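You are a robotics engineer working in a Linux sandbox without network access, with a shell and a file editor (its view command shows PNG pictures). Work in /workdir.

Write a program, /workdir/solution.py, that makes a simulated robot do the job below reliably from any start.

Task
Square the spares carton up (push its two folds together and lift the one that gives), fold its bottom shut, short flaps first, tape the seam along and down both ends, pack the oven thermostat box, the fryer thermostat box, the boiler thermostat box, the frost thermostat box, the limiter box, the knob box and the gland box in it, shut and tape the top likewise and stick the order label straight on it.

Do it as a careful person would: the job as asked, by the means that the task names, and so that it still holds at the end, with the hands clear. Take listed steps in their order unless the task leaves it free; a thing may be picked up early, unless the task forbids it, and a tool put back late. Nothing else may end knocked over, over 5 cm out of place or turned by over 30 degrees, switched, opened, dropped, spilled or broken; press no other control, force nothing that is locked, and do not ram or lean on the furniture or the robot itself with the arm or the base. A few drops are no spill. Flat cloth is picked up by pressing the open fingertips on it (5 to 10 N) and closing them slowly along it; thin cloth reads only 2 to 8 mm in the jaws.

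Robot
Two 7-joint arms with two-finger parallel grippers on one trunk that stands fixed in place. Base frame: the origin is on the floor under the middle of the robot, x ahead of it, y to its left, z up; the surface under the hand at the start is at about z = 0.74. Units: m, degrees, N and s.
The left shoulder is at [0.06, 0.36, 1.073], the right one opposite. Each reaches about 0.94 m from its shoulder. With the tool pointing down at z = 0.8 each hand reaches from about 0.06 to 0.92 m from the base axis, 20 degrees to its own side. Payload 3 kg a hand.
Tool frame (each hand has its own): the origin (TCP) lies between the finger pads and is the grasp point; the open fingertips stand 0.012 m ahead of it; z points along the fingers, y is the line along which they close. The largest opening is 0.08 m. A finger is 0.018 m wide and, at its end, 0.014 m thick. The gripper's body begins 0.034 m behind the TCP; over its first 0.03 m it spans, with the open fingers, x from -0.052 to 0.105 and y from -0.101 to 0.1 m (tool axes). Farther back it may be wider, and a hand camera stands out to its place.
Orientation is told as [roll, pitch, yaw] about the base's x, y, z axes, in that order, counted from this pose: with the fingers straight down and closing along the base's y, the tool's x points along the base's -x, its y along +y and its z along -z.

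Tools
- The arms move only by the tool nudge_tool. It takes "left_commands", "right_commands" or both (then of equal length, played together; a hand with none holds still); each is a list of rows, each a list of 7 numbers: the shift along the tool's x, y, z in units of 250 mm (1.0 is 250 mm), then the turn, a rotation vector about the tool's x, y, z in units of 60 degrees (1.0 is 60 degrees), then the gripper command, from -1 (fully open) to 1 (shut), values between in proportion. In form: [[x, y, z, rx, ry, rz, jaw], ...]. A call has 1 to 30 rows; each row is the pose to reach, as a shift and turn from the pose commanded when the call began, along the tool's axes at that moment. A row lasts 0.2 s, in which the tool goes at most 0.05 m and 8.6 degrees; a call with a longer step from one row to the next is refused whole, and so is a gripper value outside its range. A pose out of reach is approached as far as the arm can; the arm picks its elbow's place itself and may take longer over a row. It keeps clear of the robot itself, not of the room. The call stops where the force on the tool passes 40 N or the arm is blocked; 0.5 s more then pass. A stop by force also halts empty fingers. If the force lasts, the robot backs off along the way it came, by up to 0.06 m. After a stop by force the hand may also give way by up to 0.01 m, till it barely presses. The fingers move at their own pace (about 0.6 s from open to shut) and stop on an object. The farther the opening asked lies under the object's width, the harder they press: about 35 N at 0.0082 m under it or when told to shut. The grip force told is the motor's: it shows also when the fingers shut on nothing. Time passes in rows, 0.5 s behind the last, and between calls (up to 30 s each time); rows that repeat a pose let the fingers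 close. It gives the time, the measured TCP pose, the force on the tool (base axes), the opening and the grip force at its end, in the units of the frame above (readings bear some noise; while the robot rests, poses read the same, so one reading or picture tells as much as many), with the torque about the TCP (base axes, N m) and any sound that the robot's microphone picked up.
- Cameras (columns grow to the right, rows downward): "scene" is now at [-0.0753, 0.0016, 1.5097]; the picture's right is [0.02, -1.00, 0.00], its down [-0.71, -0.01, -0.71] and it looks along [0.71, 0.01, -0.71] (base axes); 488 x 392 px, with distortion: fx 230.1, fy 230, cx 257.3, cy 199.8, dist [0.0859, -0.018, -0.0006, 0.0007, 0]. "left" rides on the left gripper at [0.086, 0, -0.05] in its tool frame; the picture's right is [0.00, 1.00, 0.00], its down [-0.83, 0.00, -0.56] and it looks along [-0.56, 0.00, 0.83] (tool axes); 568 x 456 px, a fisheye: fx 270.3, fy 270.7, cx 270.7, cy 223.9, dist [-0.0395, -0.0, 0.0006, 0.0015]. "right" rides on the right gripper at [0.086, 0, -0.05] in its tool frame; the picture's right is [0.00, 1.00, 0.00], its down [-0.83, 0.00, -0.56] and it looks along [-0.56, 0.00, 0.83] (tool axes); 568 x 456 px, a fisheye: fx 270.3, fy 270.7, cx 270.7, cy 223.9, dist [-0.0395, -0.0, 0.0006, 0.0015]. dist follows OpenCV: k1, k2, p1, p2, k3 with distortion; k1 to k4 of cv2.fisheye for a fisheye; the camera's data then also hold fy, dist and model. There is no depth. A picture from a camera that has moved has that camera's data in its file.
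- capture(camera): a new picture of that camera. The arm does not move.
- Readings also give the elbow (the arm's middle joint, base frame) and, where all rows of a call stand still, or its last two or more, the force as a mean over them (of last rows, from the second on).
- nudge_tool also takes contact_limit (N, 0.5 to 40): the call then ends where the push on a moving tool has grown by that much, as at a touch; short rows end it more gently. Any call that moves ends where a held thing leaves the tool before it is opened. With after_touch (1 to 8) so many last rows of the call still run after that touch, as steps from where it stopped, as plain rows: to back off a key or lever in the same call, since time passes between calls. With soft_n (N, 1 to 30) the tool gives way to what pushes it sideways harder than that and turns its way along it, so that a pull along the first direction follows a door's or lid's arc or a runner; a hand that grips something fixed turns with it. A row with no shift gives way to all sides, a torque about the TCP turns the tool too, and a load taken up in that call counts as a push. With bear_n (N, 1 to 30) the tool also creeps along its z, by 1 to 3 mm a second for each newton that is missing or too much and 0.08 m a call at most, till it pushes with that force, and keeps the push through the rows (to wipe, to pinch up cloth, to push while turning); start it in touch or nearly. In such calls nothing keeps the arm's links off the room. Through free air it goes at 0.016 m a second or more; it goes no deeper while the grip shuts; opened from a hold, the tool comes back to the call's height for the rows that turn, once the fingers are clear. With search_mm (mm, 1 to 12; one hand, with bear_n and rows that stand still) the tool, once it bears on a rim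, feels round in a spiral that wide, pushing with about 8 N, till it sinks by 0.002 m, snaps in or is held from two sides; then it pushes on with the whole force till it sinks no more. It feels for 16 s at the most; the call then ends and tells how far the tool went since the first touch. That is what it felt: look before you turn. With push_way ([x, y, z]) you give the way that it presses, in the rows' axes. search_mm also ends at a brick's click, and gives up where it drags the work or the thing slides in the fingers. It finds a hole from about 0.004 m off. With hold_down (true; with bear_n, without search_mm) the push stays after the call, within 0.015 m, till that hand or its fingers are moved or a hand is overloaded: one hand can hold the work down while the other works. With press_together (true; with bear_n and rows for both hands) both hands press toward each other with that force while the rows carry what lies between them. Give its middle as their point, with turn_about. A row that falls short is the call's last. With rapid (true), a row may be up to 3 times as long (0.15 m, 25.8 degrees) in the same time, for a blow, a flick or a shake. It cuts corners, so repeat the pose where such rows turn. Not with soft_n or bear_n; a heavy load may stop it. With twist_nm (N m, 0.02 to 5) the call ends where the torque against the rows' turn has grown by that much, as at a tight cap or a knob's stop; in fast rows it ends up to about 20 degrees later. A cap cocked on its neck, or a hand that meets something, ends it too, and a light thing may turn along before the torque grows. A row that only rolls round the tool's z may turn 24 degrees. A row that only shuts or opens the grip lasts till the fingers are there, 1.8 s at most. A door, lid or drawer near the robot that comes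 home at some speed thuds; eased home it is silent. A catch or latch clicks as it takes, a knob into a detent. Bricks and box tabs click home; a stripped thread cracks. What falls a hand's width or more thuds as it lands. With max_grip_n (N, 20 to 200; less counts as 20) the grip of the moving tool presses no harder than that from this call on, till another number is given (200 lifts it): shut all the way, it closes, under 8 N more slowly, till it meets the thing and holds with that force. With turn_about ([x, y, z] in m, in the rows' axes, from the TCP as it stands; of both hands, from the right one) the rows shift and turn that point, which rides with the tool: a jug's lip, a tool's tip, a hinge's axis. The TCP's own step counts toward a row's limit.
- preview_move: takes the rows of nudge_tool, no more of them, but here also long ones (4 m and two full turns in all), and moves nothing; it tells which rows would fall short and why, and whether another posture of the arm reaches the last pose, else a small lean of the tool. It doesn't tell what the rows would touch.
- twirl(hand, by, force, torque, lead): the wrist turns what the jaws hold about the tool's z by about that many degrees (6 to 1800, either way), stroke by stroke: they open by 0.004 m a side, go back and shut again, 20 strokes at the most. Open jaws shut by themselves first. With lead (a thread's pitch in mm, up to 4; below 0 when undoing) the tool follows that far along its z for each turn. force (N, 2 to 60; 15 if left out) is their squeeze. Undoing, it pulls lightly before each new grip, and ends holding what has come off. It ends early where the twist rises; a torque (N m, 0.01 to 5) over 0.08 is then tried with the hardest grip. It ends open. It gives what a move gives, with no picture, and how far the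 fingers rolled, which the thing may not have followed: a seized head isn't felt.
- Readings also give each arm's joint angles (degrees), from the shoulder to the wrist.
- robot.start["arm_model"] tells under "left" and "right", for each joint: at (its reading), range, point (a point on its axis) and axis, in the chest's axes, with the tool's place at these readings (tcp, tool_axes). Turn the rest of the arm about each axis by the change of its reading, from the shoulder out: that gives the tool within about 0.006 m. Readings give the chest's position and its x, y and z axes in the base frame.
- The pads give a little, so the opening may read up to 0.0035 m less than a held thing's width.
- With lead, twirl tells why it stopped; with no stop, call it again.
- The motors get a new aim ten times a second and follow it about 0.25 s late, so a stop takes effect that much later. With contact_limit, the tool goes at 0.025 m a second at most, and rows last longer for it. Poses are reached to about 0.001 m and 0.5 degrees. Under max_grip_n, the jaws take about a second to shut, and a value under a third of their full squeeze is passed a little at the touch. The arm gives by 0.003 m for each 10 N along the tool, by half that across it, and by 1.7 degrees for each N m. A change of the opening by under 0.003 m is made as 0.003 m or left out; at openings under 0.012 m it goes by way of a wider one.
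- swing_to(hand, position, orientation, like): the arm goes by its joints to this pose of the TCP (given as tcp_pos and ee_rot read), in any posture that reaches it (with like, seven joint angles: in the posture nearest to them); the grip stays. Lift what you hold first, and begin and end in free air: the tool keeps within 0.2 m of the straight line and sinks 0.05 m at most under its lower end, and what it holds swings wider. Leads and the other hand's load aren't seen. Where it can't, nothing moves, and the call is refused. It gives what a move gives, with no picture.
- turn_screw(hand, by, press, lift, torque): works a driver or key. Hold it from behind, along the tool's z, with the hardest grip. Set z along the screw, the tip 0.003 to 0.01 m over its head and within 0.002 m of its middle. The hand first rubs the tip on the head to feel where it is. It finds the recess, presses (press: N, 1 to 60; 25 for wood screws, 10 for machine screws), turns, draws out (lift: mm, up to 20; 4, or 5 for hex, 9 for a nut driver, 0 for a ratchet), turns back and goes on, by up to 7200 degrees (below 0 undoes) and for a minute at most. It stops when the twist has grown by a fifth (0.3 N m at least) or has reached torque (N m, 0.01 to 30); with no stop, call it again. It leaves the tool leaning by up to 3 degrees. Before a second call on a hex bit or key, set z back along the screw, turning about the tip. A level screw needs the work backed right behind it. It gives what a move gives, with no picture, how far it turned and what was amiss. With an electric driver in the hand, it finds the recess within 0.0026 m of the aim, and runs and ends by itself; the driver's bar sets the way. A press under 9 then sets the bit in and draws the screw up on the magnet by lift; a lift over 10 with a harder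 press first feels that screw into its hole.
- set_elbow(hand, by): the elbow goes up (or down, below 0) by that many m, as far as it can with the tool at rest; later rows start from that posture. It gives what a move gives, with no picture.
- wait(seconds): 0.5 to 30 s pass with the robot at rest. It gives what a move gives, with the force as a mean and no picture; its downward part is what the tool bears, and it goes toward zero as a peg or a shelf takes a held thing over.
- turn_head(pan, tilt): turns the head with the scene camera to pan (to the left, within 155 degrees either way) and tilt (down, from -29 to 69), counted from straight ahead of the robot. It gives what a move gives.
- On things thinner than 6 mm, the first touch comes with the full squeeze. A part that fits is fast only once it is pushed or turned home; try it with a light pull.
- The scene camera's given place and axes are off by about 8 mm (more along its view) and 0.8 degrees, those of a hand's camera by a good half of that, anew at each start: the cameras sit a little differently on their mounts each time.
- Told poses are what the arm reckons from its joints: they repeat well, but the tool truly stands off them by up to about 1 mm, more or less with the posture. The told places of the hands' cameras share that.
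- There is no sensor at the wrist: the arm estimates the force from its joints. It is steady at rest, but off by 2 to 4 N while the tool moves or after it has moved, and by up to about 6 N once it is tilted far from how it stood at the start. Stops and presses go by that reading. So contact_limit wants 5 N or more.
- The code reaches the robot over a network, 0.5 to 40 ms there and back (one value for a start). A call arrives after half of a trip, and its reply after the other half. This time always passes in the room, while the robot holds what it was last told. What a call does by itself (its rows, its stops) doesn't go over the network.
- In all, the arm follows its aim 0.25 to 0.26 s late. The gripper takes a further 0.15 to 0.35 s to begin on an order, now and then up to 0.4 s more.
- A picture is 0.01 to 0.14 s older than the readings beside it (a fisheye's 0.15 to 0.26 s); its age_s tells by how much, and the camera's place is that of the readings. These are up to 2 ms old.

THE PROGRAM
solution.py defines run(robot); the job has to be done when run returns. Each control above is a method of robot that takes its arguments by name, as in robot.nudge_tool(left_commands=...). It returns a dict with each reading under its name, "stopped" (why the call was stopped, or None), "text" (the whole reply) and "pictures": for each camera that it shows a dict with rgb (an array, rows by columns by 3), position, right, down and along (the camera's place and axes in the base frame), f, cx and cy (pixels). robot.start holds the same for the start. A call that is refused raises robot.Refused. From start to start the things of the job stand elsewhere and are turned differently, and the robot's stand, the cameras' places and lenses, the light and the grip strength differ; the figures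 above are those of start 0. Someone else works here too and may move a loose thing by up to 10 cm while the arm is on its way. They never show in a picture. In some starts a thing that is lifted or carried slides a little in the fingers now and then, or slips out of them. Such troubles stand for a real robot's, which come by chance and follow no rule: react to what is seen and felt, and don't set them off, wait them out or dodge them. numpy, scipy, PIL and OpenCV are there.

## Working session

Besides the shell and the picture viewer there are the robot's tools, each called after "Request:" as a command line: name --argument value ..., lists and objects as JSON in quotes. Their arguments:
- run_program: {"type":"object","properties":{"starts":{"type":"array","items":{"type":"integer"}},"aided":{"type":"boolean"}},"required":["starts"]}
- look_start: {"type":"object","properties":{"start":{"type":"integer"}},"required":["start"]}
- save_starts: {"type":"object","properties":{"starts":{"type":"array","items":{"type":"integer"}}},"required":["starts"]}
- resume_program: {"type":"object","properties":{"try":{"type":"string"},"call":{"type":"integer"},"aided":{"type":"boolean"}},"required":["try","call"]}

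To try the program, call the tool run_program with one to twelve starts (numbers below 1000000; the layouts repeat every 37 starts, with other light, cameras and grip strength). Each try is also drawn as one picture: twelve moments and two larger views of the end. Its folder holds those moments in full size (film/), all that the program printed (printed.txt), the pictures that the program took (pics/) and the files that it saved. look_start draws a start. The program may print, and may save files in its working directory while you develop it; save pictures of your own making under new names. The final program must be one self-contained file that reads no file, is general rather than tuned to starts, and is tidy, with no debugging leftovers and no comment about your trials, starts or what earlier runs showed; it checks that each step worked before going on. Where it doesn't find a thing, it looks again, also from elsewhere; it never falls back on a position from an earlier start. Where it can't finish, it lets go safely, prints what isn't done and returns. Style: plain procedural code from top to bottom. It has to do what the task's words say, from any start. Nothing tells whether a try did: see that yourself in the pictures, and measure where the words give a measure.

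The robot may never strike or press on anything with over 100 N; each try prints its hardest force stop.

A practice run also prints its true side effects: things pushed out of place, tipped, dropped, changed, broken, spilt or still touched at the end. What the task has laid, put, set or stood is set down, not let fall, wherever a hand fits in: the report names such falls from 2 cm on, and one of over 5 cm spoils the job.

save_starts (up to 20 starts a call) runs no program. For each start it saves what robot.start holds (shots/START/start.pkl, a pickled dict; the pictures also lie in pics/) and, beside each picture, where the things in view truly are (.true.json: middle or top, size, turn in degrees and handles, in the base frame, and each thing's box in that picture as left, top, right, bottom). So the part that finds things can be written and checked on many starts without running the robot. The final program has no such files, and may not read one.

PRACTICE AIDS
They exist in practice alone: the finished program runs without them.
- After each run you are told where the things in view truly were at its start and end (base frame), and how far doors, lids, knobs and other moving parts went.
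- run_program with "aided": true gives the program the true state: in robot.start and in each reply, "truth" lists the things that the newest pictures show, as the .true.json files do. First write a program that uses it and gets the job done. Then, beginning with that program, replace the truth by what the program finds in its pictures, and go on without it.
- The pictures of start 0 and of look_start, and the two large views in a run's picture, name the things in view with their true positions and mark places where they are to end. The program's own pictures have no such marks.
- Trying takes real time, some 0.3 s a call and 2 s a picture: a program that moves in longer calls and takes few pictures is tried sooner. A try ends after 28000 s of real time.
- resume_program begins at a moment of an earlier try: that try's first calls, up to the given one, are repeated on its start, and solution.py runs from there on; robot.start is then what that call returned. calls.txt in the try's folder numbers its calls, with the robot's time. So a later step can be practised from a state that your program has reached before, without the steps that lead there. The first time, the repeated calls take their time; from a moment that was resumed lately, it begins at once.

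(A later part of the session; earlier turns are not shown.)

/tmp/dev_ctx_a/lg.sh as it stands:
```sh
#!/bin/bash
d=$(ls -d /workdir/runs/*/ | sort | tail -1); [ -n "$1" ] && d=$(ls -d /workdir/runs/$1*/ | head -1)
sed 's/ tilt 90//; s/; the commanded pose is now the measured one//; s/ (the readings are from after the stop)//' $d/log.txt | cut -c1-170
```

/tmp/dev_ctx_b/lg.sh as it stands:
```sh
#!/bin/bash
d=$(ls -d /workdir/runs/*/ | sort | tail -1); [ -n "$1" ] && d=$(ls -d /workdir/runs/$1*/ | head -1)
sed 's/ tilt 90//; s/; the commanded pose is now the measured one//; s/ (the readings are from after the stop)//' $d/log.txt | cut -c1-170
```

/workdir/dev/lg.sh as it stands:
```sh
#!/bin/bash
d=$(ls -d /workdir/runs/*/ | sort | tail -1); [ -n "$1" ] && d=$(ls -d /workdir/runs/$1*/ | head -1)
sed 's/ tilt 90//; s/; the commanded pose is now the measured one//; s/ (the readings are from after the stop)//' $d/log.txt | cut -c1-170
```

Request:
run_program --starts '[419,434,442,443,444,445,446,447,448,449,450,451]' --aided true

```text
start 419: the program ran to its end; ended at 524 s after 295 calls; force stops 1, the hardest at 40 N; side effects: sp boiler was dropped, not set down; boiler thermostat box was let fall 11 cm into its place; picture: runs/142_start419/film.png
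truly, at the start (base frame, m): spares carton middle [0.621, 0.054, 0.742], turned -69.0 degrees; oven thermostat box middle [0.634, 0.293, 0.76], turned 34.0 degrees; spares carton inside top [0.58, 0.038, 0.828], turned -69.0 degrees; fryer thermostat box middle [0.892, 0.162, 0.76], turned 52.0 degrees; boiler thermostat box middle [0.891, -0.073, 0.76], turned -14.0 degrees; frost thermostat box middle [0.615, 0.446, 0.76], turned -20.0 degrees; limiter box middle [0.751, 0.456, 0.758], turned 78.0 degrees; knob box middle [0.762, 0.235, 0.761], turned -66.0 degrees; gland box middle [0.93, 0.363, 0.755], turned -66.0 degrees; order label middle [0.684, -0.495, 0.815], turned -119.0 degrees; spares carton back bottom flap middle [0.595, -0.139, 0.752], turned to 0.0 degrees (shut 90.0, open 0.0); spares carton back wall middle [0.682, -0.105, 0.752], turned to 178.0 degrees (shut 90.0, open 0.0); spares carton back top flap middle [0.77, -0.072, 0.752], turned to 0.0 degrees (shut 90.0, open 0.0); spares carton front bottom flap middle [0.534, 0.02, 0.742], turned to 0.0 degrees (shut 90.0, open 0.0); red tape gun middle [0.783, -0.333, 0.769], turned -6.0 degrees; spares carton left bottom flap middle [0.525, 0.054, 0.749], turned to 0.0 degrees (shut 90.0, open 0.0)
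truly, at the end (base frame, m): spares carton middle [0.575, 0.051, 0.876], turned 0.0 degrees; oven thermostat box middle [0.634, 0.293, 0.76], turned 34.0 degrees; spares carton inside top [0.575, 0.138, 0.921], turned 0.0 degrees; fryer thermostat box middle [0.805, 0.352, 0.76], turned 180.0 degrees; boiler thermostat box middle [0.57, 0.263, 0.76], turned 1.0 degrees; frost thermostat box middle [0.615, 0.446, 0.76], turned -20.0 degrees; limiter box middle [0.751, 0.456, 0.758], turned 78.0 degrees; knob box middle [0.762, 0.235, 0.761], turned -66.0 degrees; gland box middle [0.846, 0.512, 0.755], turned -30.0 degrees; order label middle [0.684, -0.495, 0.815], turned -119.0 degrees; spares carton back bottom flap middle [0.576, 0.196, 0.959], turned to 42.4 degrees (shut 90.0, open 0.0); spares carton front bottom flap middle [0.575, 0.075, 0.963], turned to 33.8 degrees (shut 90.0, open 0.0); spares carton back wall middle [0.576, 0.225, 0.876], turned to 90.4 degrees (shut 90.0, open 0.0); spares carton right bottom flap middle [0.654, 0.138, 0.925], turned to 87.0 degrees (shut 90.0, open 0.0); red tape gun middle [0.93, -0.009, 0.812], turned 158.0 degrees; spares carton right wall middle [0.698, 0.138, 0.876], turned to 89.6 degrees (shut 90.0, open 0.0)
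truly, parts that move: spares carton back bottom flap turns from 90 (shut) to 0 (open) degrees: 0 at the start, 0 to 90.3 on the way, 42.4 at the end; spares carton back wall turns from 90 (shut) to 0 (open) degrees: 178 at the start, 45 to 178 on the way, 90.4 at the end; spares carton back top flap turns from 90 (shut) to 0 (open) degrees: 0 at the start, -0.2 to 0.5 on the way, 0.5 at the end; spares carton front bottom flap turns from 90 (shut) to 0 (open) degrees: 0 at the start, 0 to 70.1 on the way, 33.8 at the end; spares carton left bottom flap turns from 90 (shut) to 0 (open) degrees: 0 at the start, 0 to 99.1 on the way, 86.2 at the end; spares carton left wall turns from 90 (shut) to 0 (open) degrees: 2 at the start, 2 to 135 on the way, 89.6 at the end; spares carton left top flap turns from 90 (shut) to 0 (open) degrees: 0 at the start, 0 to 0 on the way, 0 at the end; spares carton front top flap turns from 90 (shut) to 0 (open) degrees: 0 at the start, 0 to 1 on the way, 0.8 at the end
The boiler thermostat box: stopped in row 5 (left hand): the held thing left the tool; the commanded pose is now the measured one
fold_flaps: stopped in row 7 (left hand): the force on the tool passed its limit at 40 N (the readings are from after the stop); the commanded pose is now the measured one
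tape_seam: stopped in row 1 (right hand): the held thing left the tool; the commanded pose is now the measured one
put_gun_back: the tape gun has fallen where the hand cannot get at it
put_gun_back: the tape gun is not to be seen
put_gun_back: the tape gun has fallen where the hand cannot get at it

start 434: the program ran to its end; ended at 967 s after 506 calls; force stops 0; side effects: none; picture: runs/142_start434/film.png
truly, at the start (base frame, m): spares carton middle [0.652, 0.045, 0.742], turned -88.0 degrees; oven thermostat box middle [0.528, 0.219, 0.76], turned -133.0 degrees; spares carton inside top [0.607, 0.043, 0.828], turned -88.0 degrees; fryer thermostat box middle [0.617, 0.406, 0.76], turned 111.0 degrees; boiler thermostat box middle [0.763, 0.25, 0.76], turned -146.0 degrees; frost thermostat box middle [0.516, 0.363, 0.76], turned 178.0 degrees; limiter box middle [0.633, 0.246, 0.758], turned 60.0 degrees; knob box middle [0.85, 0.401, 0.761], turned 31.0 degrees; gland box middle [0.723, 0.354, 0.755], turned -3.0 degrees; order label middle [0.754, -0.518, 0.815], turned -89.0 degrees; spares carton back bottom flap middle [0.566, -0.129, 0.752], turned to 0.0 degrees (shut 90.0, open 0.0); spares carton back wall middle [0.659, -0.125, 0.752], turned to 178.0 degrees (shut 90.0, open 0.0); spares carton back top flap middle [0.753, -0.121, 0.752], turned to 0.0 degrees (shut 90.0, open 0.0); red tape gun middle [0.668, -0.348, 0.769], turned 6.0 degrees; spares carton front bottom flap middle [0.558, 0.041, 0.742], turned to 0.0 degrees (shut 90.0, open 0.0); spares carton left bottom flap middle [0.561, 0.076, 0.749], turned to 0.0 degrees (shut 90.0, open 0.0)
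truly, at the end (base frame, m): spares carton middle [0.634, 0.077, 0.792], turned 0.0 degrees; order label middle [0.632, -0.049, 0.845], turned -92.0 degrees
truly, parts that move: spares carton back bottom flap turns from 90 (shut) to 0 (open) degrees: 0 at the start, 0 to 90.3 on the way, 90 at the end; spares carton back wall turns from 90 (shut) to 0 (open) degrees: 178 at the start, 45 to 178 on the way, 90.1 at the end; spares carton back top flap turns from 90 (shut) to 0 (open) degrees: 0 at the start, -23.9 to 90.3 on the way, 90.1 at the end; spares carton front bottom flap turns from 90 (shut) to 0 (open) degrees: 0 at the start, 0 to 90.3 on the way, 90 at the end; spares carton left bottom flap turns from 90 (shut) to 0 (open) degrees: 0 at the start, 0 to 99.6 on the way, 89.8 at the end; spares carton left wall turns from 90 (shut) to 0 (open) degrees: 2 at the start, 2 to 135 on the way, 89.9 at the end; spares carton left top flap turns from 90 (shut) to 0 (open) degrees: 0 at the start, 0 to 99.2 on the way, 89.9 at the end; spares carton front top flap turns from 90 (shut) to 0 (open) degrees: 0 at the start, -23.5 to 90.3 on the way, 90.1 at the end
The label lies 2.0 degrees off the seam.
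The carton is packed, taped and labelled.

start 442: the program ran to its end; ended at 1084 s after 555 calls; force stops 0; side effects: none; picture: runs/142_start442/film.png
truly, at the start (base frame, m): spares carton middle [0.611, 0.015, 0.742], turned -91.0 degrees; oven thermostat box middle [0.578, 0.217, 0.76], turned -100.0 degrees; spares carton inside top [0.567, 0.016, 0.828], turned -91.0 degrees; fryer thermostat box middle [0.836, -0.003, 0.76], turned -151.0 degrees; boiler thermostat box middle [0.714, 0.224, 0.76], turned -65.0 degrees; frost thermostat box middle [0.826, 0.375, 0.76], turned -76.0 degrees; limiter box middle [0.855, 0.223, 0.758], turned 41.0 degrees; knob box middle [0.569, 0.301, 0.761], turned -54.0 degrees; gland box middle [0.857, 0.123, 0.755], turned -82.0 degrees; order label middle [0.727, -0.574, 0.815], turned -79.0 degrees; spares carton back wall middle [0.609, -0.155, 0.752], turned to 178.0 degrees (shut 90.0, open 0.0); red tape gun middle [0.717, -0.349, 0.769], turned -15.0 degrees; spares carton back top flap middle [0.703, -0.156, 0.752], turned to 0.0 degrees (shut 90.0, open 0.0); spares carton back bottom flap middle [0.515, -0.153, 0.752], turned to 0.0 degrees (shut 90.0, open 0.0); spares carton front top flap middle [0.705, 0.014, 0.742], turned to 0.0 degrees (shut 90.0, open 0.0); spares carton left bottom flap middle [0.522, 0.052, 0.749], turned to 0.0 degrees (shut 90.0, open 0.0)
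truly, at the end (base frame, m): spares carton middle [0.636, 0.078, 0.792], turned 0.0 degrees; order label middle [0.638, -0.052, 0.845], turned -89.0 degrees
truly, parts that move: spares carton back wall turns from 90 (shut) to 0 (open) degrees: 178 at the start, 45 to 178 on the way, 90.2 at the end; spares carton back top flap turns from 90 (shut) to 0 (open) degrees: 0 at the start, -24.3 to 90.3 on the way, 90.1 at the end; spares carton back bottom flap turns from 90 (shut) to 0 (open) degrees: 0 at the start, 0 to 90.3 on the way, 90 at the end; spares carton front top flap turns from 90 (shut) to 0 (open) degrees: 0 at the start, -24.8 to 90.3 on the way, 90.1 at the end; spares carton left bottom flap turns from 90 (shut) to 0 (open) degrees: 0 at the start, 0 to 99.3 on the way, 89.8 at the end; spares carton front bottom flap turns from 90 (shut) to 0 (open) degrees: 0 at the start, 0 to 90.3 on the way, 90 at the end; spares carton left wall turns from 90 (shut) to 0 (open) degrees: 2 at the start, 2 to 135 on the way, 89.8 at the end; spares carton left top flap turns from 90 (shut) to 0 (open) degrees: 0 at the start, 0 to 99.6 on the way, 89.9 at the end
The label lies 0.7 degrees off the seam.
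The carton is packed, taped and labelled.

start 443: the program ran to its end; ended at 1038 s after 544 calls; force stops 0; side effects: none; picture: runs/142_start443/film.png
truly, at the start (base frame, m): spares carton middle [0.584, 0.122, 0.742], turned -88.0 degrees; oven thermostat box middle [0.483, 0.363, 0.76], turned -175.0 degrees; spares carton inside top [0.54, 0.121, 0.828], turned -88.0 degrees; fryer thermostat box middle [0.666, 0.303, 0.76], turned -115.0 degrees; boiler thermostat box middle [0.813, 0.384, 0.76], turned -53.0 degrees; frost thermostat box middle [0.602, 0.407, 0.76], turned 75.0 degrees; limiter box middle [0.702, 0.485, 0.758], turned -144.0 degrees; knob box middle [0.715, 0.399, 0.761], turned -85.0 degrees; gland box middle [0.68, 0.577, 0.755], turned 71.0 degrees; order label middle [0.76, -0.457, 0.815], turned -100.0 degrees; spares carton back bottom flap middle [0.496, -0.05, 0.752], turned to 0.0 degrees (shut 90.0, open 0.0); spares carton left bottom flap middle [0.493, 0.155, 0.749], turned to 0.0 degrees (shut 90.0, open 0.0); spares carton back wall middle [0.59, -0.047, 0.752], turned to 178.0 degrees (shut 90.0, open 0.0); spares carton front bottom flap middle [0.491, 0.119, 0.742], turned to 0.0 degrees (shut 90.0, open 0.0); spares carton left wall middle [0.583, 0.157, 0.749], turned to 2.0 degrees (shut 90.0, open 0.0); spares carton left top flap middle [0.673, 0.16, 0.749], turned to 0.0 degrees (shut 90.0, open 0.0)
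truly, at the end (base frame, m): spares carton middle [0.636, 0.139, 0.792], turned 0.0 degrees; order label middle [0.634, 0.01, 0.845], turned -91.0 degrees
truly, parts that move: spares carton back bottom flap turns from 90 (shut) to 0 (open) degrees: 0 at the start, 0 to 90.3 on the way, 90 at the end; spares carton left bottom flap turns from 90 (shut) to 0 (open) degrees: 0 at the start, 0 to 99.2 on the way, 89.8 at the end; spares carton back wall turns from 90 (shut) to 0 (open) degrees: 178 at the start, 45 to 178 on the way, 90.1 at the end; spares carton front bottom flap turns from 90 (shut) to 0 (open) degrees: 0 at the start, 0 to 90.3 on the way, 90 at the end; spares carton left wall turns from 90 (shut) to 0 (open) degrees: 2 at the start, 2 to 135 on the way, 89.9 at the end; spares carton left top flap turns from 90 (shut) to 0 (open) degrees: 0 at the start, 0 to 99.6 on the way, 89.9 at the end; spares carton front top flap turns from 90 (shut) to 0 (open) degrees: 0 at the start, -24.9 to 90.3 on the way, 90.1 at the end; spares carton back top flap turns from 90 (shut) to 0 (open) degrees: 0 at the start, -25.1 to 90.3 on the way, 90.1 at the end
put_gun_back: stopped in row 23 (right hand): the held thing left the tool; the commanded pose is now the measured one
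The limiter box: stopped in row 15 (left hand): the held thing left the tool; the commanded pose is now the measured one
The label lies 0.4 degrees off the seam.
The carton is packed, taped and labelled.

start 444: the program ran to its end; ended at 1038 s after 542 calls; force stops 0; side effects: none; picture: runs/142_start444/film.png
truly, at the start (base frame, m): spares carton middle [0.614, 0.095, 0.742], turned -76.0 degrees; oven thermostat box middle [0.598, 0.542, 0.76], turned 138.0 degrees; spares carton inside top [0.571, 0.084, 0.828], turned -76.0 degrees; fryer thermostat box middle [0.742, 0.318, 0.76], turned -119.0 degrees; boiler thermostat box middle [0.825, 0.161, 0.76], turned -1.0 degrees; frost thermostat box middle [0.636, 0.304, 0.76], turned -44.0 degrees; limiter box middle [0.703, 0.478, 0.758], turned -31.0 degrees; knob box middle [0.598, 0.409, 0.761], turned -1.0 degrees; gland box middle [0.783, 0.556, 0.755], turned -95.0 degrees; order label middle [0.607, -0.458, 0.815], turned -95.0 degrees; spares carton back bottom flap middle [0.564, -0.093, 0.752], turned to 0.0 degrees (shut 90.0, open 0.0); spares carton front bottom flap middle [0.523, 0.072, 0.742], turned to 0.0 degrees (shut 90.0, open 0.0); spares carton left bottom flap middle [0.518, 0.107, 0.749], turned to 0.0 degrees (shut 90.0, open 0.0); spares carton back wall middle [0.655, -0.07, 0.752], turned to 178.0 degrees (shut 90.0, open 0.0); spares carton left wall middle [0.605, 0.129, 0.749], turned to 2.0 degrees (shut 90.0, open 0.0); spares carton back top flap middle [0.746, -0.047, 0.752], turned to 0.0 degrees (shut 90.0, open 0.0)
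truly, at the end (base frame, m): spares carton middle [0.635, 0.077, 0.792], turned 0.0 degrees; order label middle [0.635, -0.053, 0.845], turned -88.0 degrees; label feeder middle [0.633, -0.461, 0.777], turned -95.0 degrees
truly, parts that move: spares carton back bottom flap turns from 90 (shut) to 0 (open) degrees: 0 at the start, 0 to 90.3 on the way, 90 at the end; spares carton front bottom flap turns from 90 (shut) to 0 (open) degrees: 0 at the start, 0 to 90.3 on the way, 90 at the end; spares carton left bottom flap turns from 90 (shut) to 0 (open) degrees: 0 at the start, 0 to 99.2 on the way, 89.8 at the end; spares carton back wall turns from 90 (shut) to 0 (open) degrees: 178 at the start, 45 to 178 on the way, 90.1 at the end; spares carton left wall turns from 90 (shut) to 0 (open) degrees: 2 at the start, 2 to 135 on the way, 89.9 at the end; spares carton back top flap turns from 90 (shut) to 0 (open) degrees: 0 at the start, -24.4 to 90.3 on the way, 90.1 at the end; spares carton left top flap turns from 90 (shut) to 0 (open) degrees: 0 at the start, 0 to 99.3 on the way, 89.9 at the end; spares carton front top flap turns from 90 (shut) to 0 (open) degrees: 0 at the start, -24.8 to 90.3 on the way, 90.1 at the end
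The fryer thermostat box: stopped in row 4 (left hand): the held thing left the tool; the commanded pose is now the measured one
The limiter box: stopped in row 11 (left hand): the held thing left the tool; the commanded pose is now the measured one
The label lies 2.2 degrees off the seam.
The carton is packed, taped and labelled.

start 445: the program ran to its end; ended at 1033 s after 531 calls; force stops 0; side effects: none; picture: runs/142_start445/film.png
truly, at the start (base frame, m): oven thermostat box middle [0.566, 0.392, 0.76], turned -21.0 degrees; spares carton inside top [0.656, 0.184, 0.828], turned -108.0 degrees; fryer thermostat box middle [0.628, 0.489, 0.76], turned 101.0 degrees; boiler thermostat box middle [0.868, 0.384, 0.76], turned -124.0 degrees; frost thermostat box middle [0.523, 0.247, 0.76], turned -39.0 degrees; limiter box middle [0.859, 0.478, 0.758], turned 11.0 degrees; knob box middle [0.744, 0.503, 0.761], turned 112.0 degrees; gland box middle [0.733, 0.402, 0.755], turned -115.0 degrees; order label middle [0.691, -0.477, 0.815], turned -93.0 degrees; spares carton right bottom flap middle [0.549, 0.004, 0.745], turned to -0.0 degrees (shut 90.0, open 0.0); spares carton back bottom flap middle [0.556, 0.038, 0.752], turned to 0.0 degrees (shut 90.0, open 0.0); spares carton back wall middle [0.645, 0.009, 0.752], turned to 178.0 degrees (shut 90.0, open 0.0); spares carton back top flap middle [0.734, -0.021, 0.752], turned to 0.0 degrees (shut 90.0, open 0.0); spares carton front bottom flap middle [0.61, 0.199, 0.742], turned to 0.0 degrees (shut 90.0, open 0.0); spares carton left bottom flap middle [0.624, 0.232, 0.749], turned to 0.0 degrees (shut 90.0, open 0.0); spares carton left wall middle [0.71, 0.203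, 0.749], turned to 2.0 degrees (shut 90.0, open 0.0)
truly, at the end (base frame, m): spares carton middle [0.636, 0.102, 0.792], turned 0.0 degrees; order label middle [0.635, -0.025, 0.845], turned -88.0 degrees; label feeder middle [0.717, -0.478, 0.777], turned -93.0 degrees
truly, parts that move: spares carton right bottom flap turns from 90 (shut) to 0 (open) degrees: -0 at the start, -0 to 99.1 on the way, 89.8 at the end; spares carton back bottom flap turns from 90 (shut) to 0 (open) degrees: 0 at the start, 0 to 90.3 on the way, 90 at the end; spares carton back wall turns from 90 (shut) to 0 (open) degrees: 178 at the start, 45 to 178 on the way, 90.1 at the end; spares carton back top flap turns from 90 (shut) to 0 (open) degrees: 0 at the start, -25.2 to 90.3 on the way, 90.1 at the end; spares carton front bottom flap turns from 90 (shut) to 0 (open) degrees: 0 at the start, 0 to 90.3 on the way, 90.1 at the end; spares carton left bottom flap turns from 90 (shut) to 0 (open) degrees: 0 at the start, 0 to 99.5 on the way, 89.9 at the end; spares carton left wall turns from 90 (shut) to 0 (open) degrees: 2 at the start, 2 to 135 on the way, 89.9 at the end; spares carton left top flap turns from 90 (shut) to 0 (open) degrees: 0 at the start, 0 to 99.5 on the way, 89.9 at the end
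The oven thermostat box: the oven thermostat box is not in the jaws
The label lies 1.9 degrees off the seam.
The carton is packed, taped and labelled.

start 446: the program ran to its end; ended at 1164 s after 598 calls; force stops 0; side effects: none; picture: runs/142_start446/film.png
truly, at the start (base frame, m): spares carton middle [0.583, 0.099, 0.742], turned -86.0 degrees; oven thermostat box middle [0.821, 0.362, 0.76], turned -31.0 degrees; spares carton inside top [0.538, 0.096, 0.828], turned -86.0 degrees; fryer thermostat box middle [0.65, 0.484, 0.76], turned -33.0 degrees; boiler thermostat box middle [0.695, 0.362, 0.76], turned -1.0 degrees; frost thermostat box middle [0.571, 0.318, 0.76], turned 117.0 degrees; limiter box middle [0.529, 0.478, 0.758], turned -30.0 degrees; knob box middle [0.765, 0.271, 0.761], turned 177.0 degrees; gland box middle [0.706, 0.586, 0.755], turned 5.0 degrees; order label middle [0.592, -0.474, 0.815], turned -62.0 degrees; spares carton back top flap middle [0.688, -0.064, 0.752], turned to 0.0 degrees (shut 90.0, open 0.0); spares carton back wall middle [0.594, -0.07, 0.752], turned to 178.0 degrees (shut 90.0, open 0.0); spares carton back bottom flap middle [0.5, -0.077, 0.752], turned to 0.0 degrees (shut 90.0, open 0.0); spares carton front top flap middle [0.676, 0.105, 0.742], turned to 0.0 degrees (shut 90.0, open 0.0); spares carton left top flap middle [0.67, 0.14, 0.749], turned to 0.0 degrees (shut 90.0, open 0.0); spares carton left wall middle [0.58, 0.134, 0.749], turned to 2.0 degrees (shut 90.0, open 0.0)
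truly, at the end (base frame, m): spares carton middle [0.635, 0.122, 0.792], turned 1.0 degrees; order label middle [0.634, -0.007, 0.845], turned -95.0 degrees; label feeder middle [0.615, -0.462, 0.777], turned -62.0 degrees
truly, parts that move: spares carton back top flap turns from 90 (shut) to 0 (open) degrees: 0 at the start, -24.8 to 90.3 on the way, 90.1 at the end; spares carton back wall turns from 90 (shut) to 0 (open) degrees: 178 at the start, 45 to 178 on the way, 90.2 at the end; spares carton back bottom flap turns from 90 (shut) to 0 (open) degrees: 0 at the start, 0 to 90.3 on the way, 90 at the end; spares carton front top flap turns from 90 (shut) to 0 (open) degrees: 0 at the start, -24.3 to 90.3 on the way, 90.1 at the end; spares carton left top flap turns from 90 (shut) to 0 (open) degrees: 0 at the start, 0 to 99.5 on the way, 89.8 at the end; spares carton left wall turns from 90 (shut) to 0 (open) degrees: 2 at the start, 2 to 135 on the way, 89.8 at the end; spares carton left bottom flap turns from 90 (shut) to 0 (open) degrees: 0 at the start, 0 to 99.3 on the way, 89.9 at the end; spares carton front bottom flap turns from 90 (shut) to 0 (open) degrees: 0 at the start, 0 to 90.3 on the way, 90 at the end
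The fryer thermostat box: stopped in row 4 (left hand): the held thing left the tool; the commanded pose is now the measured one
The boiler thermostat box: stopped in row 4 (left hand): the held thing left the tool; the commanded pose is now the measured one
The label lies 5.6 degrees off the seam.
put_label_on: the label is not straight
The label lies 6.1 degrees off the seam.
put_label_on: the label is not straight
The label lies 6.5 degrees off the seam.
put_label_on: the label is not straight
Not done: stick the label on.

start 447: the program ran to its end; ended at 1026 s after 527 calls; force stops 0; side effects: none; picture: runs/142_start447/film.png
truly, at the start (base frame, m): spares carton middle [0.541, 0.021, 0.742], turned -86.0 degrees; oven thermostat box middle [0.521, 0.266, 0.76], turned -95.0 degrees; spares carton inside top [0.496, 0.018, 0.828], turned -86.0 degrees; fryer thermostat box middle [0.631, 0.237, 0.76], turned -100.0 degrees; boiler thermostat box middle [0.757, 0.014, 0.76], turned 98.0 degrees; frost thermostat box middle [0.531, 0.356, 0.76], turned -173.0 degrees; limiter box middle [0.628, 0.341, 0.758], turned 80.0 degrees; knob box middle [0.79, 0.166, 0.761], turned -110.0 degrees; gland box middle [0.755, 0.395, 0.755], turned 13.0 degrees; order label middle [0.703, -0.528, 0.815], turned -93.0 degrees; spares carton back wall middle [0.554, -0.148, 0.752], turned to 178.0 degrees (shut 90.0, open 0.0); spares carton back top flap middle [0.648, -0.141, 0.752], turned to 0.0 degrees (shut 90.0, open 0.0); spares carton back bottom flap middle [0.46, -0.155, 0.752], turned to 0.0 degrees (shut 90.0, open 0.0); spares carton front top flap middle [0.634, 0.028, 0.742], turned to 0.0 degrees (shut 90.0, open 0.0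); spares carton left wall middle [0.538, 0.056, 0.749], turned to 2.0 degrees (shut 90.0, open 0.0); spares carton left top flap middle [0.628, 0.063, 0.749], turned to 0.0 degrees (shut 90.0, open 0.0)
truly, at the end (base frame, m): spares carton middle [0.635, 0.078, 0.792], turned 0.0 degrees; order label middle [0.635, -0.047, 0.845], turned -92.0 degrees
truly, parts that move: spares carton back wall turns from 90 (shut) to 0 (open) degrees: 178 at the start, 45 to 178 on the way, 90.1 at the end; spares carton back top flap turns from 90 (shut) to 0 (open) degrees: 0 at the start, -24.4 to 90.3 on the way, 90.1 at the end; spares carton back bottom flap turns from 90 (shut) to 0 (open) degrees: 0 at the start, 0 to 90.3 on the way, 90 at the end; spares carton front top flap turns from 90 (shut) to 0 (open) degrees: 0 at the start, -25 to 90.3 on the way, 90.1 at the end; spares carton left wall turns from 90 (shut) to 0 (open) degrees: 2 at the start, 2 to 135 on the way, 89.9 at the end; spares carton left top flap turns from 90 (shut) to 0 (open) degrees: 0 at the start, 0 to 99.2 on the way, 89.9 at the end; spares carton left bottom flap turns from 90 (shut) to 0 (open) degrees: 0 at the start, 0 to 99.1 on the way, 89.8 at the end; spares carton front bottom flap turns from 90 (shut) to 0 (open) degrees: 0 at the start, 0 to 90.3 on the way, 90 at the end
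The label lies 2.6 degrees off the seam.
The carton is packed, taped and labelled.

start 448: the program ran to its end; ended at 1049 s after 547 calls; force stops 0; side effects: none; picture: runs/142_start448/film.png
truly, at the start (base frame, m): spares carton middle [0.556, 0.152, 0.742], turned -86.0 degrees; oven thermostat box middle [0.8, 0.384, 0.76], turned 141.0 degrees; spares carton inside top [0.511, 0.149, 0.828], turned -86.0 degrees; fryer thermostat box middle [0.776, 0.13, 0.76], turned 116.0 degrees; boiler thermostat box middle [0.755, 0.531, 0.76], turned -60.0 degrees; frost thermostat box middle [0.582, 0.372, 0.76], turned 85.0 degrees; limiter box middle [0.548, 0.503, 0.758], turned 172.0 degrees; knob box middle [0.911, 0.407, 0.761], turned 136.0 degrees; gland box middle [0.702, 0.361, 0.755], turned -86.0 degrees; order label middle [0.75, -0.428, 0.815], turned -127.0 degrees; spares carton back bottom flap middle [0.474, -0.024, 0.752], turned to 0.0 degrees (shut 90.0, open 0.0); spares carton back wall middle [0.567, -0.017, 0.752], turned to 178.0 degrees (shut 90.0, open 0.0); spares carton back top flap middle [0.661, -0.011, 0.752], turned to 0.0 degrees (shut 90.0, open 0.0); spares carton left bottom flap middle [0.464, 0.181, 0.749], turned to 0.0 degrees (shut 90.0, open 0.0); spares carton left wall middle [0.553, 0.187, 0.749], turned to 2.0 degrees (shut 90.0, open 0.0); spares carton front bottom flap middle [0.462, 0.146, 0.742], turned to 0.0 degrees (shut 90.0, open 0.0)
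truly, at the end (base frame, m): spares carton middle [0.635, 0.115, 0.792], turned 0.0 degrees; order label middle [0.634, -0.016, 0.845], turned -88.0 degrees
truly, parts that move: spares carton back bottom flap turns from 90 (shut) to 0 (open) degrees: 0 at the start, 0 to 90.3 on the way, 90.1 at the end; spares carton back wall turns from 90 (shut) to 0 (open) degrees: 178 at the start, 45 to 178 on the way, 90.1 at the end; spares carton back top flap turns from 90 (shut) to 0 (open) degrees: 0 at the start, -25.3 to 90.3 on the way, 90.1 at the end; spares carton left bottom flap turns from 90 (shut) to 0 (open) degrees: 0 at the start, 0 to 99.5 on the way, 89.8 at the end; spares carton left wall turns from 90 (shut) to 0 (open) degrees: 2 at the start, 2 to 135 on the way, 89.9 at the end; spares carton front bottom flap turns from 90 (shut) to 0 (open) degrees: 0 at the start, 0 to 90.3 on the way, 90.1 at the end; spares carton left top flap turns from 90 (shut) to 0 (open) degrees: 0 at the start, 0 to 99.5 on the way, 89.9 at the end; spares carton front top flap turns from 90 (shut) to 0 (open) degrees: 0 at the start, -25.4 to 90.3 on the way, 90.1 at the end
The fryer thermostat box: the fryer thermostat box is not in the jaws
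The label lies 2.1 degrees off the seam.
The carton is packed, taped and labelled.

start 449: the program ran to its end; ended at 1065 s after 556 calls; force stops 0; side effects: none; picture: runs/142_start449/film.png
truly, at the start (base frame, m): oven thermostat box middle [0.53, 0.245, 0.76], turned -113.0 degrees; spares carton inside top [0.59, 0.07, 0.828], turned -90.0 degrees; fryer thermostat box middle [0.645, 0.265, 0.76], turned -93.0 degrees; boiler thermostat box middle [0.841, 0.105, 0.76], turned 126.0 degrees; frost thermostat box middle [0.593, 0.42, 0.76], turned 90.0 degrees; limiter box middle [0.909, 0.337, 0.758], turned 97.0 degrees; knob box middle [0.897, 0.27, 0.761], turned -177.0 degrees; gland box middle [0.822, 0.192, 0.755], turned 82.0 degrees; order label middle [0.675, -0.485, 0.815], turned -90.0 degrees; spares carton back wall middle [0.635, -0.1, 0.752], turned to 178.0 degrees (shut 90.0, open 0.0); spares carton back top flap middle [0.729, -0.1, 0.752], turned to 0.0 degrees (shut 90.0, open 0.0); spares carton back bottom flap middle [0.541, -0.1, 0.752], turned to 0.0 degrees (shut 90.0, open 0.0); red tape gun middle [0.654, -0.325, 0.769], turned 0.0 degrees; spares carton front top flap middle [0.729, 0.07, 0.742], turned to 0.0 degrees (shut 90.0, open 0.0); spares carton left wall middle [0.635, 0.105, 0.749], turned to 2.0 degrees (shut 90.0, open 0.0); spares carton front bottom flap middle [0.541, 0.07, 0.742], turned to 0.0 degrees (shut 90.0, open 0.0)
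truly, at the end (base frame, m): spares carton middle [0.635, 0.078, 0.792], turned 0.0 degrees; order label middle [0.635, -0.053, 0.845], turned -88.0 degrees; label feeder middle [0.701, -0.485, 0.777], turned -90.0 degrees
truly, parts that move: spares carton back wall turns from 90 (shut) to 0 (open) degrees: 178 at the start, 45 to 178 on the way, 90.1 at the end; spares carton back top flap turns from 90 (shut) to 0 (open) degrees: 0 at the start, -24.1 to 90.3 on the way, 90.1 at the end; spares carton back bottom flap turns from 90 (shut) to 0 (open) degrees: 0 at the start, 0 to 90.3 on the way, 90 at the end; spares carton front top flap turns from 90 (shut) to 0 (open) degrees: 0 at the start, -24.3 to 90.3 on the way, 90.1 at the end; spares carton left wall turns from 90 (shut) to 0 (open) degrees: 2 at the start, 2 to 135 on the way, 89.9 at the end; spares carton front bottom flap turns from 90 (shut) to 0 (open) degrees: 0 at the start, 0 to 90.3 on the way, 90 at the end; spares carton left bottom flap turns from 90 (shut) to 0 (open) degrees: 0 at the start, 0 to 99.6 on the way, 89.9 at the end; spares carton left top flap turns from 90 (shut) to 0 (open) degrees: 0 at the start, 0 to 99.7 on the way, 89.9 at the end
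The label lies 1.6 degrees off the seam.
The carton is packed, taped and labelled.

start 450: the program ran to its end; ended at 1081 s after 559 calls; force stops 0; side effects: none; picture: runs/142_start450/film.png
truly, at the start (base frame, m): spares carton middle [0.683, -0.003, 0.742], turned -92.0 degrees; oven thermostat box middle [0.537, 0.28, 0.76], turned -145.0 degrees; spares carton inside top [0.638, -0.001, 0.828], turned -92.0 degrees; fryer thermostat box middle [0.883, 0.213, 0.76], turned 69.0 degrees; boiler thermostat box middle [0.739, 0.399, 0.76], turned 72.0 degrees; frost thermostat box middle [0.656, 0.215, 0.76], turned 89.0 degrees; limiter box middle [0.558, 0.438, 0.758], turned 122.0 degrees; knob box middle [0.767, 0.223, 0.761], turned -102.0 degrees; gland box middle [0.868, 0.377, 0.755], turned 125.0 degrees; order label middle [0.564, -0.545, 0.815], turned -73.0 degrees; spares carton back wall middle [0.676, -0.173, 0.752], turned to 178.0 degrees (shut 90.0, open 0.0); spares carton back bottom flap middle [0.582, -0.169, 0.752], turned to 0.0 degrees (shut 90.0, open 0.0); spares carton back top flap middle [0.77, -0.177, 0.752], turned to 0.0 degrees (shut 90.0, open 0.0); spares carton front bottom flap middle [0.589, 0.0, 0.742], turned to 0.0 degrees (shut 90.0, open 0.0); spares carton left wall middle [0.684, 0.032, 0.749], turned to 2.0 degrees (shut 90.0, open 0.0); spares carton left bottom flap middle [0.594, 0.035, 0.749], turned to 0.0 degrees (shut 90.0, open 0.0)
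truly, at the end (base frame, m): spares carton middle [0.636, 0.078, 0.792], turned 0.0 degrees; order label middle [0.635, -0.049, 0.845], turned -89.0 degrees; label feeder middle [0.589, -0.537, 0.777], turned -73.0 degrees
truly, parts that move: spares carton back wall turns from 90 (shut) to 0 (open) degrees: 178 at the start, 45 to 178 on the way, 90.1 at the end; spares carton back bottom flap turns from 90 (shut) to 0 (open) degrees: 0 at the start, 0 to 90.3 on the way, 90.1 at the end; spares carton back top flap turns from 90 (shut) to 0 (open) degrees: 0 at the start, -24.3 to 90.3 on the way, 90.1 at the end; spares carton front bottom flap turns from 90 (shut) to 0 (open) degrees: 0 at the start, 0 to 90.3 on the way, 90 at the end; spares carton left wall turns from 90 (shut) to 0 (open) degrees: 2 at the start, 2 to 135 on the way, 89.9 at the end; spares carton left bottom flap turns from 90 (shut) to 0 (open) degrees: 0 at the start, 0 to 99.3 on the way, 89.9 at the end; spares carton left top flap turns from 90 (shut) to 0 (open) degrees: 0 at the start, 0 to 99.6 on the way, 89.9 at the end; spares carton front top flap turns from 90 (shut) to 0 (open) degrees: 0 at the start, -25.1 to 90.3 on the way, 90.1 at the end
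The limiter box: the limiter box is not in the jaws
The label lies 1.3 degrees off the seam.
The carton is packed, taped and labelled.

start 451: the program ran to its end; ended at 1133 s after 586 calls; force stops 0; side effects: none; picture: runs/142_start451/film.png
truly, at the start (base frame, m): spares carton middle [0.648, 0.015, 0.742], turned -90.0 degrees; oven thermostat box middle [0.563, 0.313, 0.76], turned -123.0 degrees; spares carton inside top [0.603, 0.015, 0.828], turned -90.0 degrees; fryer thermostat box middle [0.726, 0.273, 0.76], turned -109.0 degrees; boiler thermostat box middle [0.815, 0.405, 0.76], turned 167.0 degrees; frost thermostat box middle [0.703, 0.408, 0.76], turned -89.0 degrees; limiter box middle [0.868, 0.119, 0.758], turned 18.0 degrees; knob box middle [0.854, 0.034, 0.761], turned -57.0 degrees; gland box middle [0.849, 0.233, 0.755], turned 37.0 degrees; order label middle [0.732, -0.523, 0.815], turned -83.0 degrees; spares carton back wall middle [0.647, -0.155, 0.752], turned to 178.0 degrees (shut 90.0, open 0.0); spares carton back bottom flap middle [0.554, -0.155, 0.752], turned to 0.0 degrees (shut 90.0, open 0.0); spares carton back top flap middle [0.741, -0.155, 0.752], turned to 0.0 degrees (shut 90.0, open 0.0); spares carton front bottom flap middle [0.554, 0.015, 0.742], turned to 0.0 degrees (shut 90.0, open 0.0); spares carton left wall middle [0.648, 0.05, 0.749], turned to 2.0 degrees (shut 90.0, open 0.0); spares carton front top flap middle [0.742, 0.014, 0.742], turned to 0.0 degrees (shut 90.0, open 0.0)
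truly, at the end (base frame, m): spares carton middle [0.635, 0.077, 0.792], turned 0.0 degrees; order label middle [0.634, -0.055, 0.845], turned -92.0 degrees; red tape gun middle [0.667, -0.359, 0.769], turned -1.0 degrees
truly, parts that move: spares carton back wall turns from 90 (shut) to 0 (open) degrees: 178 at the start, 45 to 178 on the way, 90.1 at the end; spares carton back bottom flap turns from 90 (shut) to 0 (open) degrees: 0 at the start, 0 to 90.3 on the way, 90.1 at the end; spares carton back top flap turns from 90 (shut) to 0 (open) degrees: 0 at the start, -25.1 to 90.3 on the way, 90.1 at the end; spares carton front bottom flap turns from 90 (shut) to 0 (open) degrees: 0 at the start, 0 to 90.3 on the way, 90.1 at the end; spares carton left wall turns from 90 (shut) to 0 (open) degrees: 2 at the start, 2 to 135 on the way, 89.9 at the end; spares carton front top flap turns from 90 (shut) to 0 (open) degrees: 0 at the start, -25.5 to 90.3 on the way, 90.1 at the end; spares carton left bottom flap turns from 90 (shut) to 0 (open) degrees: 0 at the start, 0 to 99.4 on the way, 89.8 at the end; spares carton left top flap turns from 90 (shut) to 0 (open) degrees: 0 at the start, 0 to 99.6 on the way, 89.9 at the end
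The frost thermostat box: stopped in row 4 (left hand): the held thing left the tool; the commanded pose is now the measured one
take_gun: stopped in row 5 (right hand): the held thing left the tool; the commanded pose is now the measured one
The label lies 2.4 degrees off the seam.
The carton is packed, taped and labelled.
```

```bash
cd /workdir/dev; ./lg.sh 142_start419 | cut -c1-170 | grep -v elbow | head -70; for r in /workdir/runs/14[12]_start4*; do echo $r $(sed -n '/^== 8/,$p' $r/log.txt | grep "pinch\|laid\|pressed\|FINAL" | cut -c1-60 | tr -s ' \n' ' '); done | cut -c15-
```

```text
== 0 find the things call 0 t 0
   settle left (array([   3.,   42.,   41.,   70.,  -27.,   78., -138.]), array([  30.,   35.,    0.,   71.,    0.,   74., -150.])) [0 1 0]
   settle left (array([ 18., -37., -32., 144., -20.,  70.,  -1.]), array([-18., -31.,   0., 145.,   0.,  66., -18.])) [0 0 -0]
   cameras 0.96 [0 2 0 6 0 -12] [-3 5 5 -1 8 5] [-2 0 1 -1 -5 1]
   flat [652 -26] -68.9 err [-1 -0] 0.1
   corner [505 590 0]
   gun [741 -346] -5.8 1.00 err [2 -0] 0.2
   label [685 -495] -28.7 0.98 err [1 -0] 0.3
== 1 square the carton up call 33 t 54
   settle left False [1 -0 -1]
   BOX gland 0.86 [924 363] err [-6 0] -2 False 0 11
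   move boiler thermostat (('right', 180, -56, 0, 0.008, 0), '[565 230 0]', -330)
   gripped boiler thermostat 0.0724 84.9
   settle right (array([  23.,   30.,   29.,  103., -108.,   24.,  -72.]), array([  95.,   42.,  -55.,  112.,  -24.,  -12., -120.])) [0 -0 -0]
   settle right (array([ 33., -44., -43., 143., -29.,  74.,   7.]), array([-18., -31.,   0., 145.,   0.,  66., -18.])) [-2 1 -1]
   move fryer thermostat (('left', 90, -28, 0, 0.018, 0), '[805 350 0]', -180)
   gripped fryer thermostat 0.0509 131.7
   move gland (('left', 90, -28, 0, 0.018, 0), '[845 510 0]', -210)
   BOX gland 1.00 [927 363] err [-3 -0] 0 False 0 14
   gripped gland 0.045 163.7
   move boiler thermostat (('left', -90, 0, 0, 0.018, 0), '[665 530 0]', 0)
   gripped boiler thermostat 0.0507 188.3
The boiler thermostat box: stopped in row 5 (left hand): the held thing left the tool
   gun [742 -345] -5.7 1.00 err [3 0] 0.3
   folds 0.52 [-3 4] 0.3
   touch 0.0069
   strain 0.0083
   carton [-2 1] 87.6 sk13 0.98 err [-0 -0] 0.6
== 2 fold the bottom shut call 132 t 270
   carton [-2 1] 87.6 sk13 0.97 err [-0 -0] 0.6
   shorts [0.05 0.04]
   carton [-2 1] 87.8 sk0 1.00 err [0 -0] 0.8
   shorts [0.03 0.02]
   flaps [ 1. -0.] {'lbf': 47, 'rbf': 50}
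fold_flaps: stopped in row 7 (left hand): the force on the tool passed its limit at 40 N
   TROUBLE call 147 t 304 ['fold_flaps:1791', 'crease_long:993', 'curl:982'] qL[ -8 30 20 111 76 66 47] qR[ -1 27  9 116 83 69 47]
   settle left False [2 0 1]
   settle right False [2 -1 2]
   carton [31 -18] 94.8 sk-2 1.00 err [-0 -1] -0.2
   shorts [2.15 1.92]
   carton [31 -18] 93.0 sk-2 1.00 err [0 -1] -2.0
   carton [-0 0] 89.9 sk-2 0.96 err [-0 -0] -2.1
   shorts [2.41 1.  ]
   flaps [33. -0.] {'rbf': 83, 'lbf': 88}
   carton [-10 1] 88.9 sk-1 1.00 err [0 -0] -1.1
   shorts [2.6  2.27]
   flaps [34. 44.] {'lbf': 86, 'rbf': 87}
== 3 tape the bottom call 181 t 357
   carton [-10 1] 89.2 sk-1 1.00 err [0 -0] -0.8
   turned F [0 -0 0] [4 2 5] lag [-0 0 -0] [0 0 0] th=90 lbf=86 rbf=87 fbf=34 bbf=43 [635 -10 921] 0.0
   carton [0 1] -0.1 sk-1 1.00 err [-0 1] -0.1
   gun [743 -346] -5.7 1.00 err [3 -0] 0.3
   aside 0.02
   gun gripped [-38 18 0] -6.0 0 0.0219
   force 41.0
   settle right (array([ 9., 48.,  8., 55., 68., 69., 80.]), array([16., 48., -4., 54., 77., 74., 79.])) [-0 0 0]
tape_seam: stopped in row 1 (right hand): the held thing left the tool
   TROUBLE call 212 t 409 ['tape_seam:1802', 'tape:1559', 'roll:1552'] qL[-24 25  9 111 68 89 43] qR[14 48 0 55 75 72 78]
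   carton [-63 1] 4.8 sk-1 1.00 err [-0 0] 0.8
   turned F [-0 0 1] [4 2 4] lag [0 0 0] [1 0 -1] th=90  [575 138 921] 0.0
   handle ('[1056 -19 789]', array([162.,   9.,   7.]), array([0.77, 0.36], dtype=float32)) 0.72
   handle ('[931 -18 774]', array([-6.,  8., -5.]), array([0.82, 0.26], dtype=float32)) 0.53
put_gun_back: the tape gun has fallen where the hand cannot get at it
   TROUBLE call 241 t 457 ['put_gun_back:1529', 'find_gun:1447'] qL[-24 25  9 111 68 90 43] qR[ 30 39 -17 66 11 77 14]
   handle ('[881 -11 770]', array([-7.,  4., -4.]), array([0.73, 0.06], dtype=float32)) 0.5
   handle ('[909 -7 778]', array([23., 17.,  4.]), array([0.51, 0.1 ], dtype=float32)) 0.53
   handle ('[929 -12 777]', array([2., 6., 3.]), array([0.85, 0.24], dtype=float32)) 0.57
   settle right (array([ 20., -11., -34., 119.,  -6.,  71., -31.]), array([-16.,  -9.,  -0., 119.,   0.,  70., -36.])) [0 -0 0]
   handle [] -1
put_gun_back: the tape gun is not to be seen
141_start419 pinch 75
141_start426 pinch 75 laid [1 -1 -845] 0.0 pressed [0 1 -3] [-0 -1 -3] 8 FINAL label [-0 -43 845] 1.0 0 troubles 0 t 1078 calls 55
141_start432 pinch 68 laid [3 -1 -845] -0.3 pressed [-0 1 -6] [-1 -0 -2] 7 FINAL label [2 -46 845] -2.0 0 troubles 0 t 1097 calls 55
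141_start433 pinch 75 laid [1 -1 -845] 0.1 pressed [0 1 -3] [-0 1 -3] 8 FINAL label [1 -42 845] 1.0 0 troubles 0 t 1087 calls 557
141_start434 pinch 75 laid [0 3 -845] -0.5 pressed [0 0 -4] [-0 -0 -3] 9 FINAL label [-1 -38 845] -3.0 0 troubles 1 t 1121 calls 6
141_start435 pinch 75 laid [2 1 -845] 0.4 pressed [0 1 -6] [-0 -1 -3] 7 FINAL label [1 -42 845] -1.0 0 troubles 0 t 1032 calls 53
141_start436 pinch 75 laid [1 -1 -845] -1.5 pressed [-0 1 -5] [-0 -0 -3] 6 FINAL label [-0 -44 845] -1.0 0 troubles 0 t 1045 calls 5
141_start437 pinch 75 laid [1 -1 -845] -0.8 pressed [-0 1 -6] [-0 -1 -3] 7 FINAL label [1 -42 845] -1.0 0 troubles 1 t 1094 calls 57
141_start438 pinch 75 laid [-2 -2 -845] -0.7 pressed [-0 1 -5] [-0 -0 -3] 6 FINAL label [-0 -43 845] -1.0 0 troubles 0 t 1036 calls 5
141_start439 pinch 75 laid [-2 -2 -845] -0.2 pressed [0 1 -5] [0 -0 -3] 6 FINAL label [-0 -44 845] -1.0 0 troubles 0 t 1056 calls 5
141_start440 pinch 75 laid [0 -1 -845] -0.5 pressed [-0 0 -5] [0 -1 -3] 6 FINAL label [-1 -43 845] -1.0 0 troubles 0 t 1042 calls 5
141_start441 pinch 75 laid [1 -1 -845] -0.5 pressed [0 1 -6] [-1 1 -3] 7 FINAL label [1 -44 845] 0.0 0 troubles 0 t 1115 calls 564
142_start419
142_start434 pinch 75 laid [0 2 -845] -0.3 pressed [-0 0 -3] [-0 -0 -3] 8 FINAL label [-2 -39 845] -2.0 0 troubles 0 t 967 calls 50
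142_start442 pinch 75 laid [-1 -1 -845] -0.2 pressed [-0 0 -6] [-0 -0 -3] 7 FINAL label [2 -43 845] 1.0 0 troubles 0 t 1084 calls 555
142_start443 pinch 75 laid [-2 0 -845] -0.2 pressed [-0 0 -5] [-0 -0 -3] 6 FINAL label [-2 -42 845] -1.0 0 troubles 1 t 1038 calls 5
142_start444 pinch 75 laid [-2 -0 -845] 0.1 pressed [-0 1 -5] [-1 0 -3] 6 FINAL label [-0 -43 845] 2.0 0 troubles 0 t 1038 calls 54
142_start445 pinch 75 laid [-0 2 -845] 0.7 pressed [1 -0 -3] [0 -1 -3] 8 FINAL label [-1 -40 845] 2.0 0 troubles 0 t 1033 calls 53
142_start446 pinch 75 laid [-3 -2 -845] -0.3 pressed [0 1 -5] [-1 0 -3] 6
142_start447 pinch 75 laid [-0 2 -845] -0.1 pressed [0 0 -3] [-0 -1 -3] 8 FINAL label [-0 -38 845] -2.0 0 troubles 0 t 1026 calls 5
142_start448 pinch 75 laid [-1 -0 -845] 0.5 pressed [-0 1 -5] [-0 -0 -2] 6 FINAL label [-1 -44 845] 2.0 0 troubles 0 t 1049 calls 54
142_start449 pinch 75 laid [-1 0 -845] 0.3 pressed [-0 1 -6] [-0 -0 -3] 7 FINAL label [-0 -44 845] 2.0 0 troubles 0 t 1065 calls 55
142_start450 pinch 75 laid [-1 1 -845] 0.1 pressed [-0 1 -3] [-0 -1 -3] 8 FINAL label [-1 -40 845] 1.0 0 troubles 0 t 1081 calls 55
142_start451 pinch 75 laid [-2 -4 -845] -0.5 pressed [-1 1 -4] [-0 1 -3] 5 FINAL label [-1 -45 845] -2.0 0 troubles 1 t 1133 calls 5
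```

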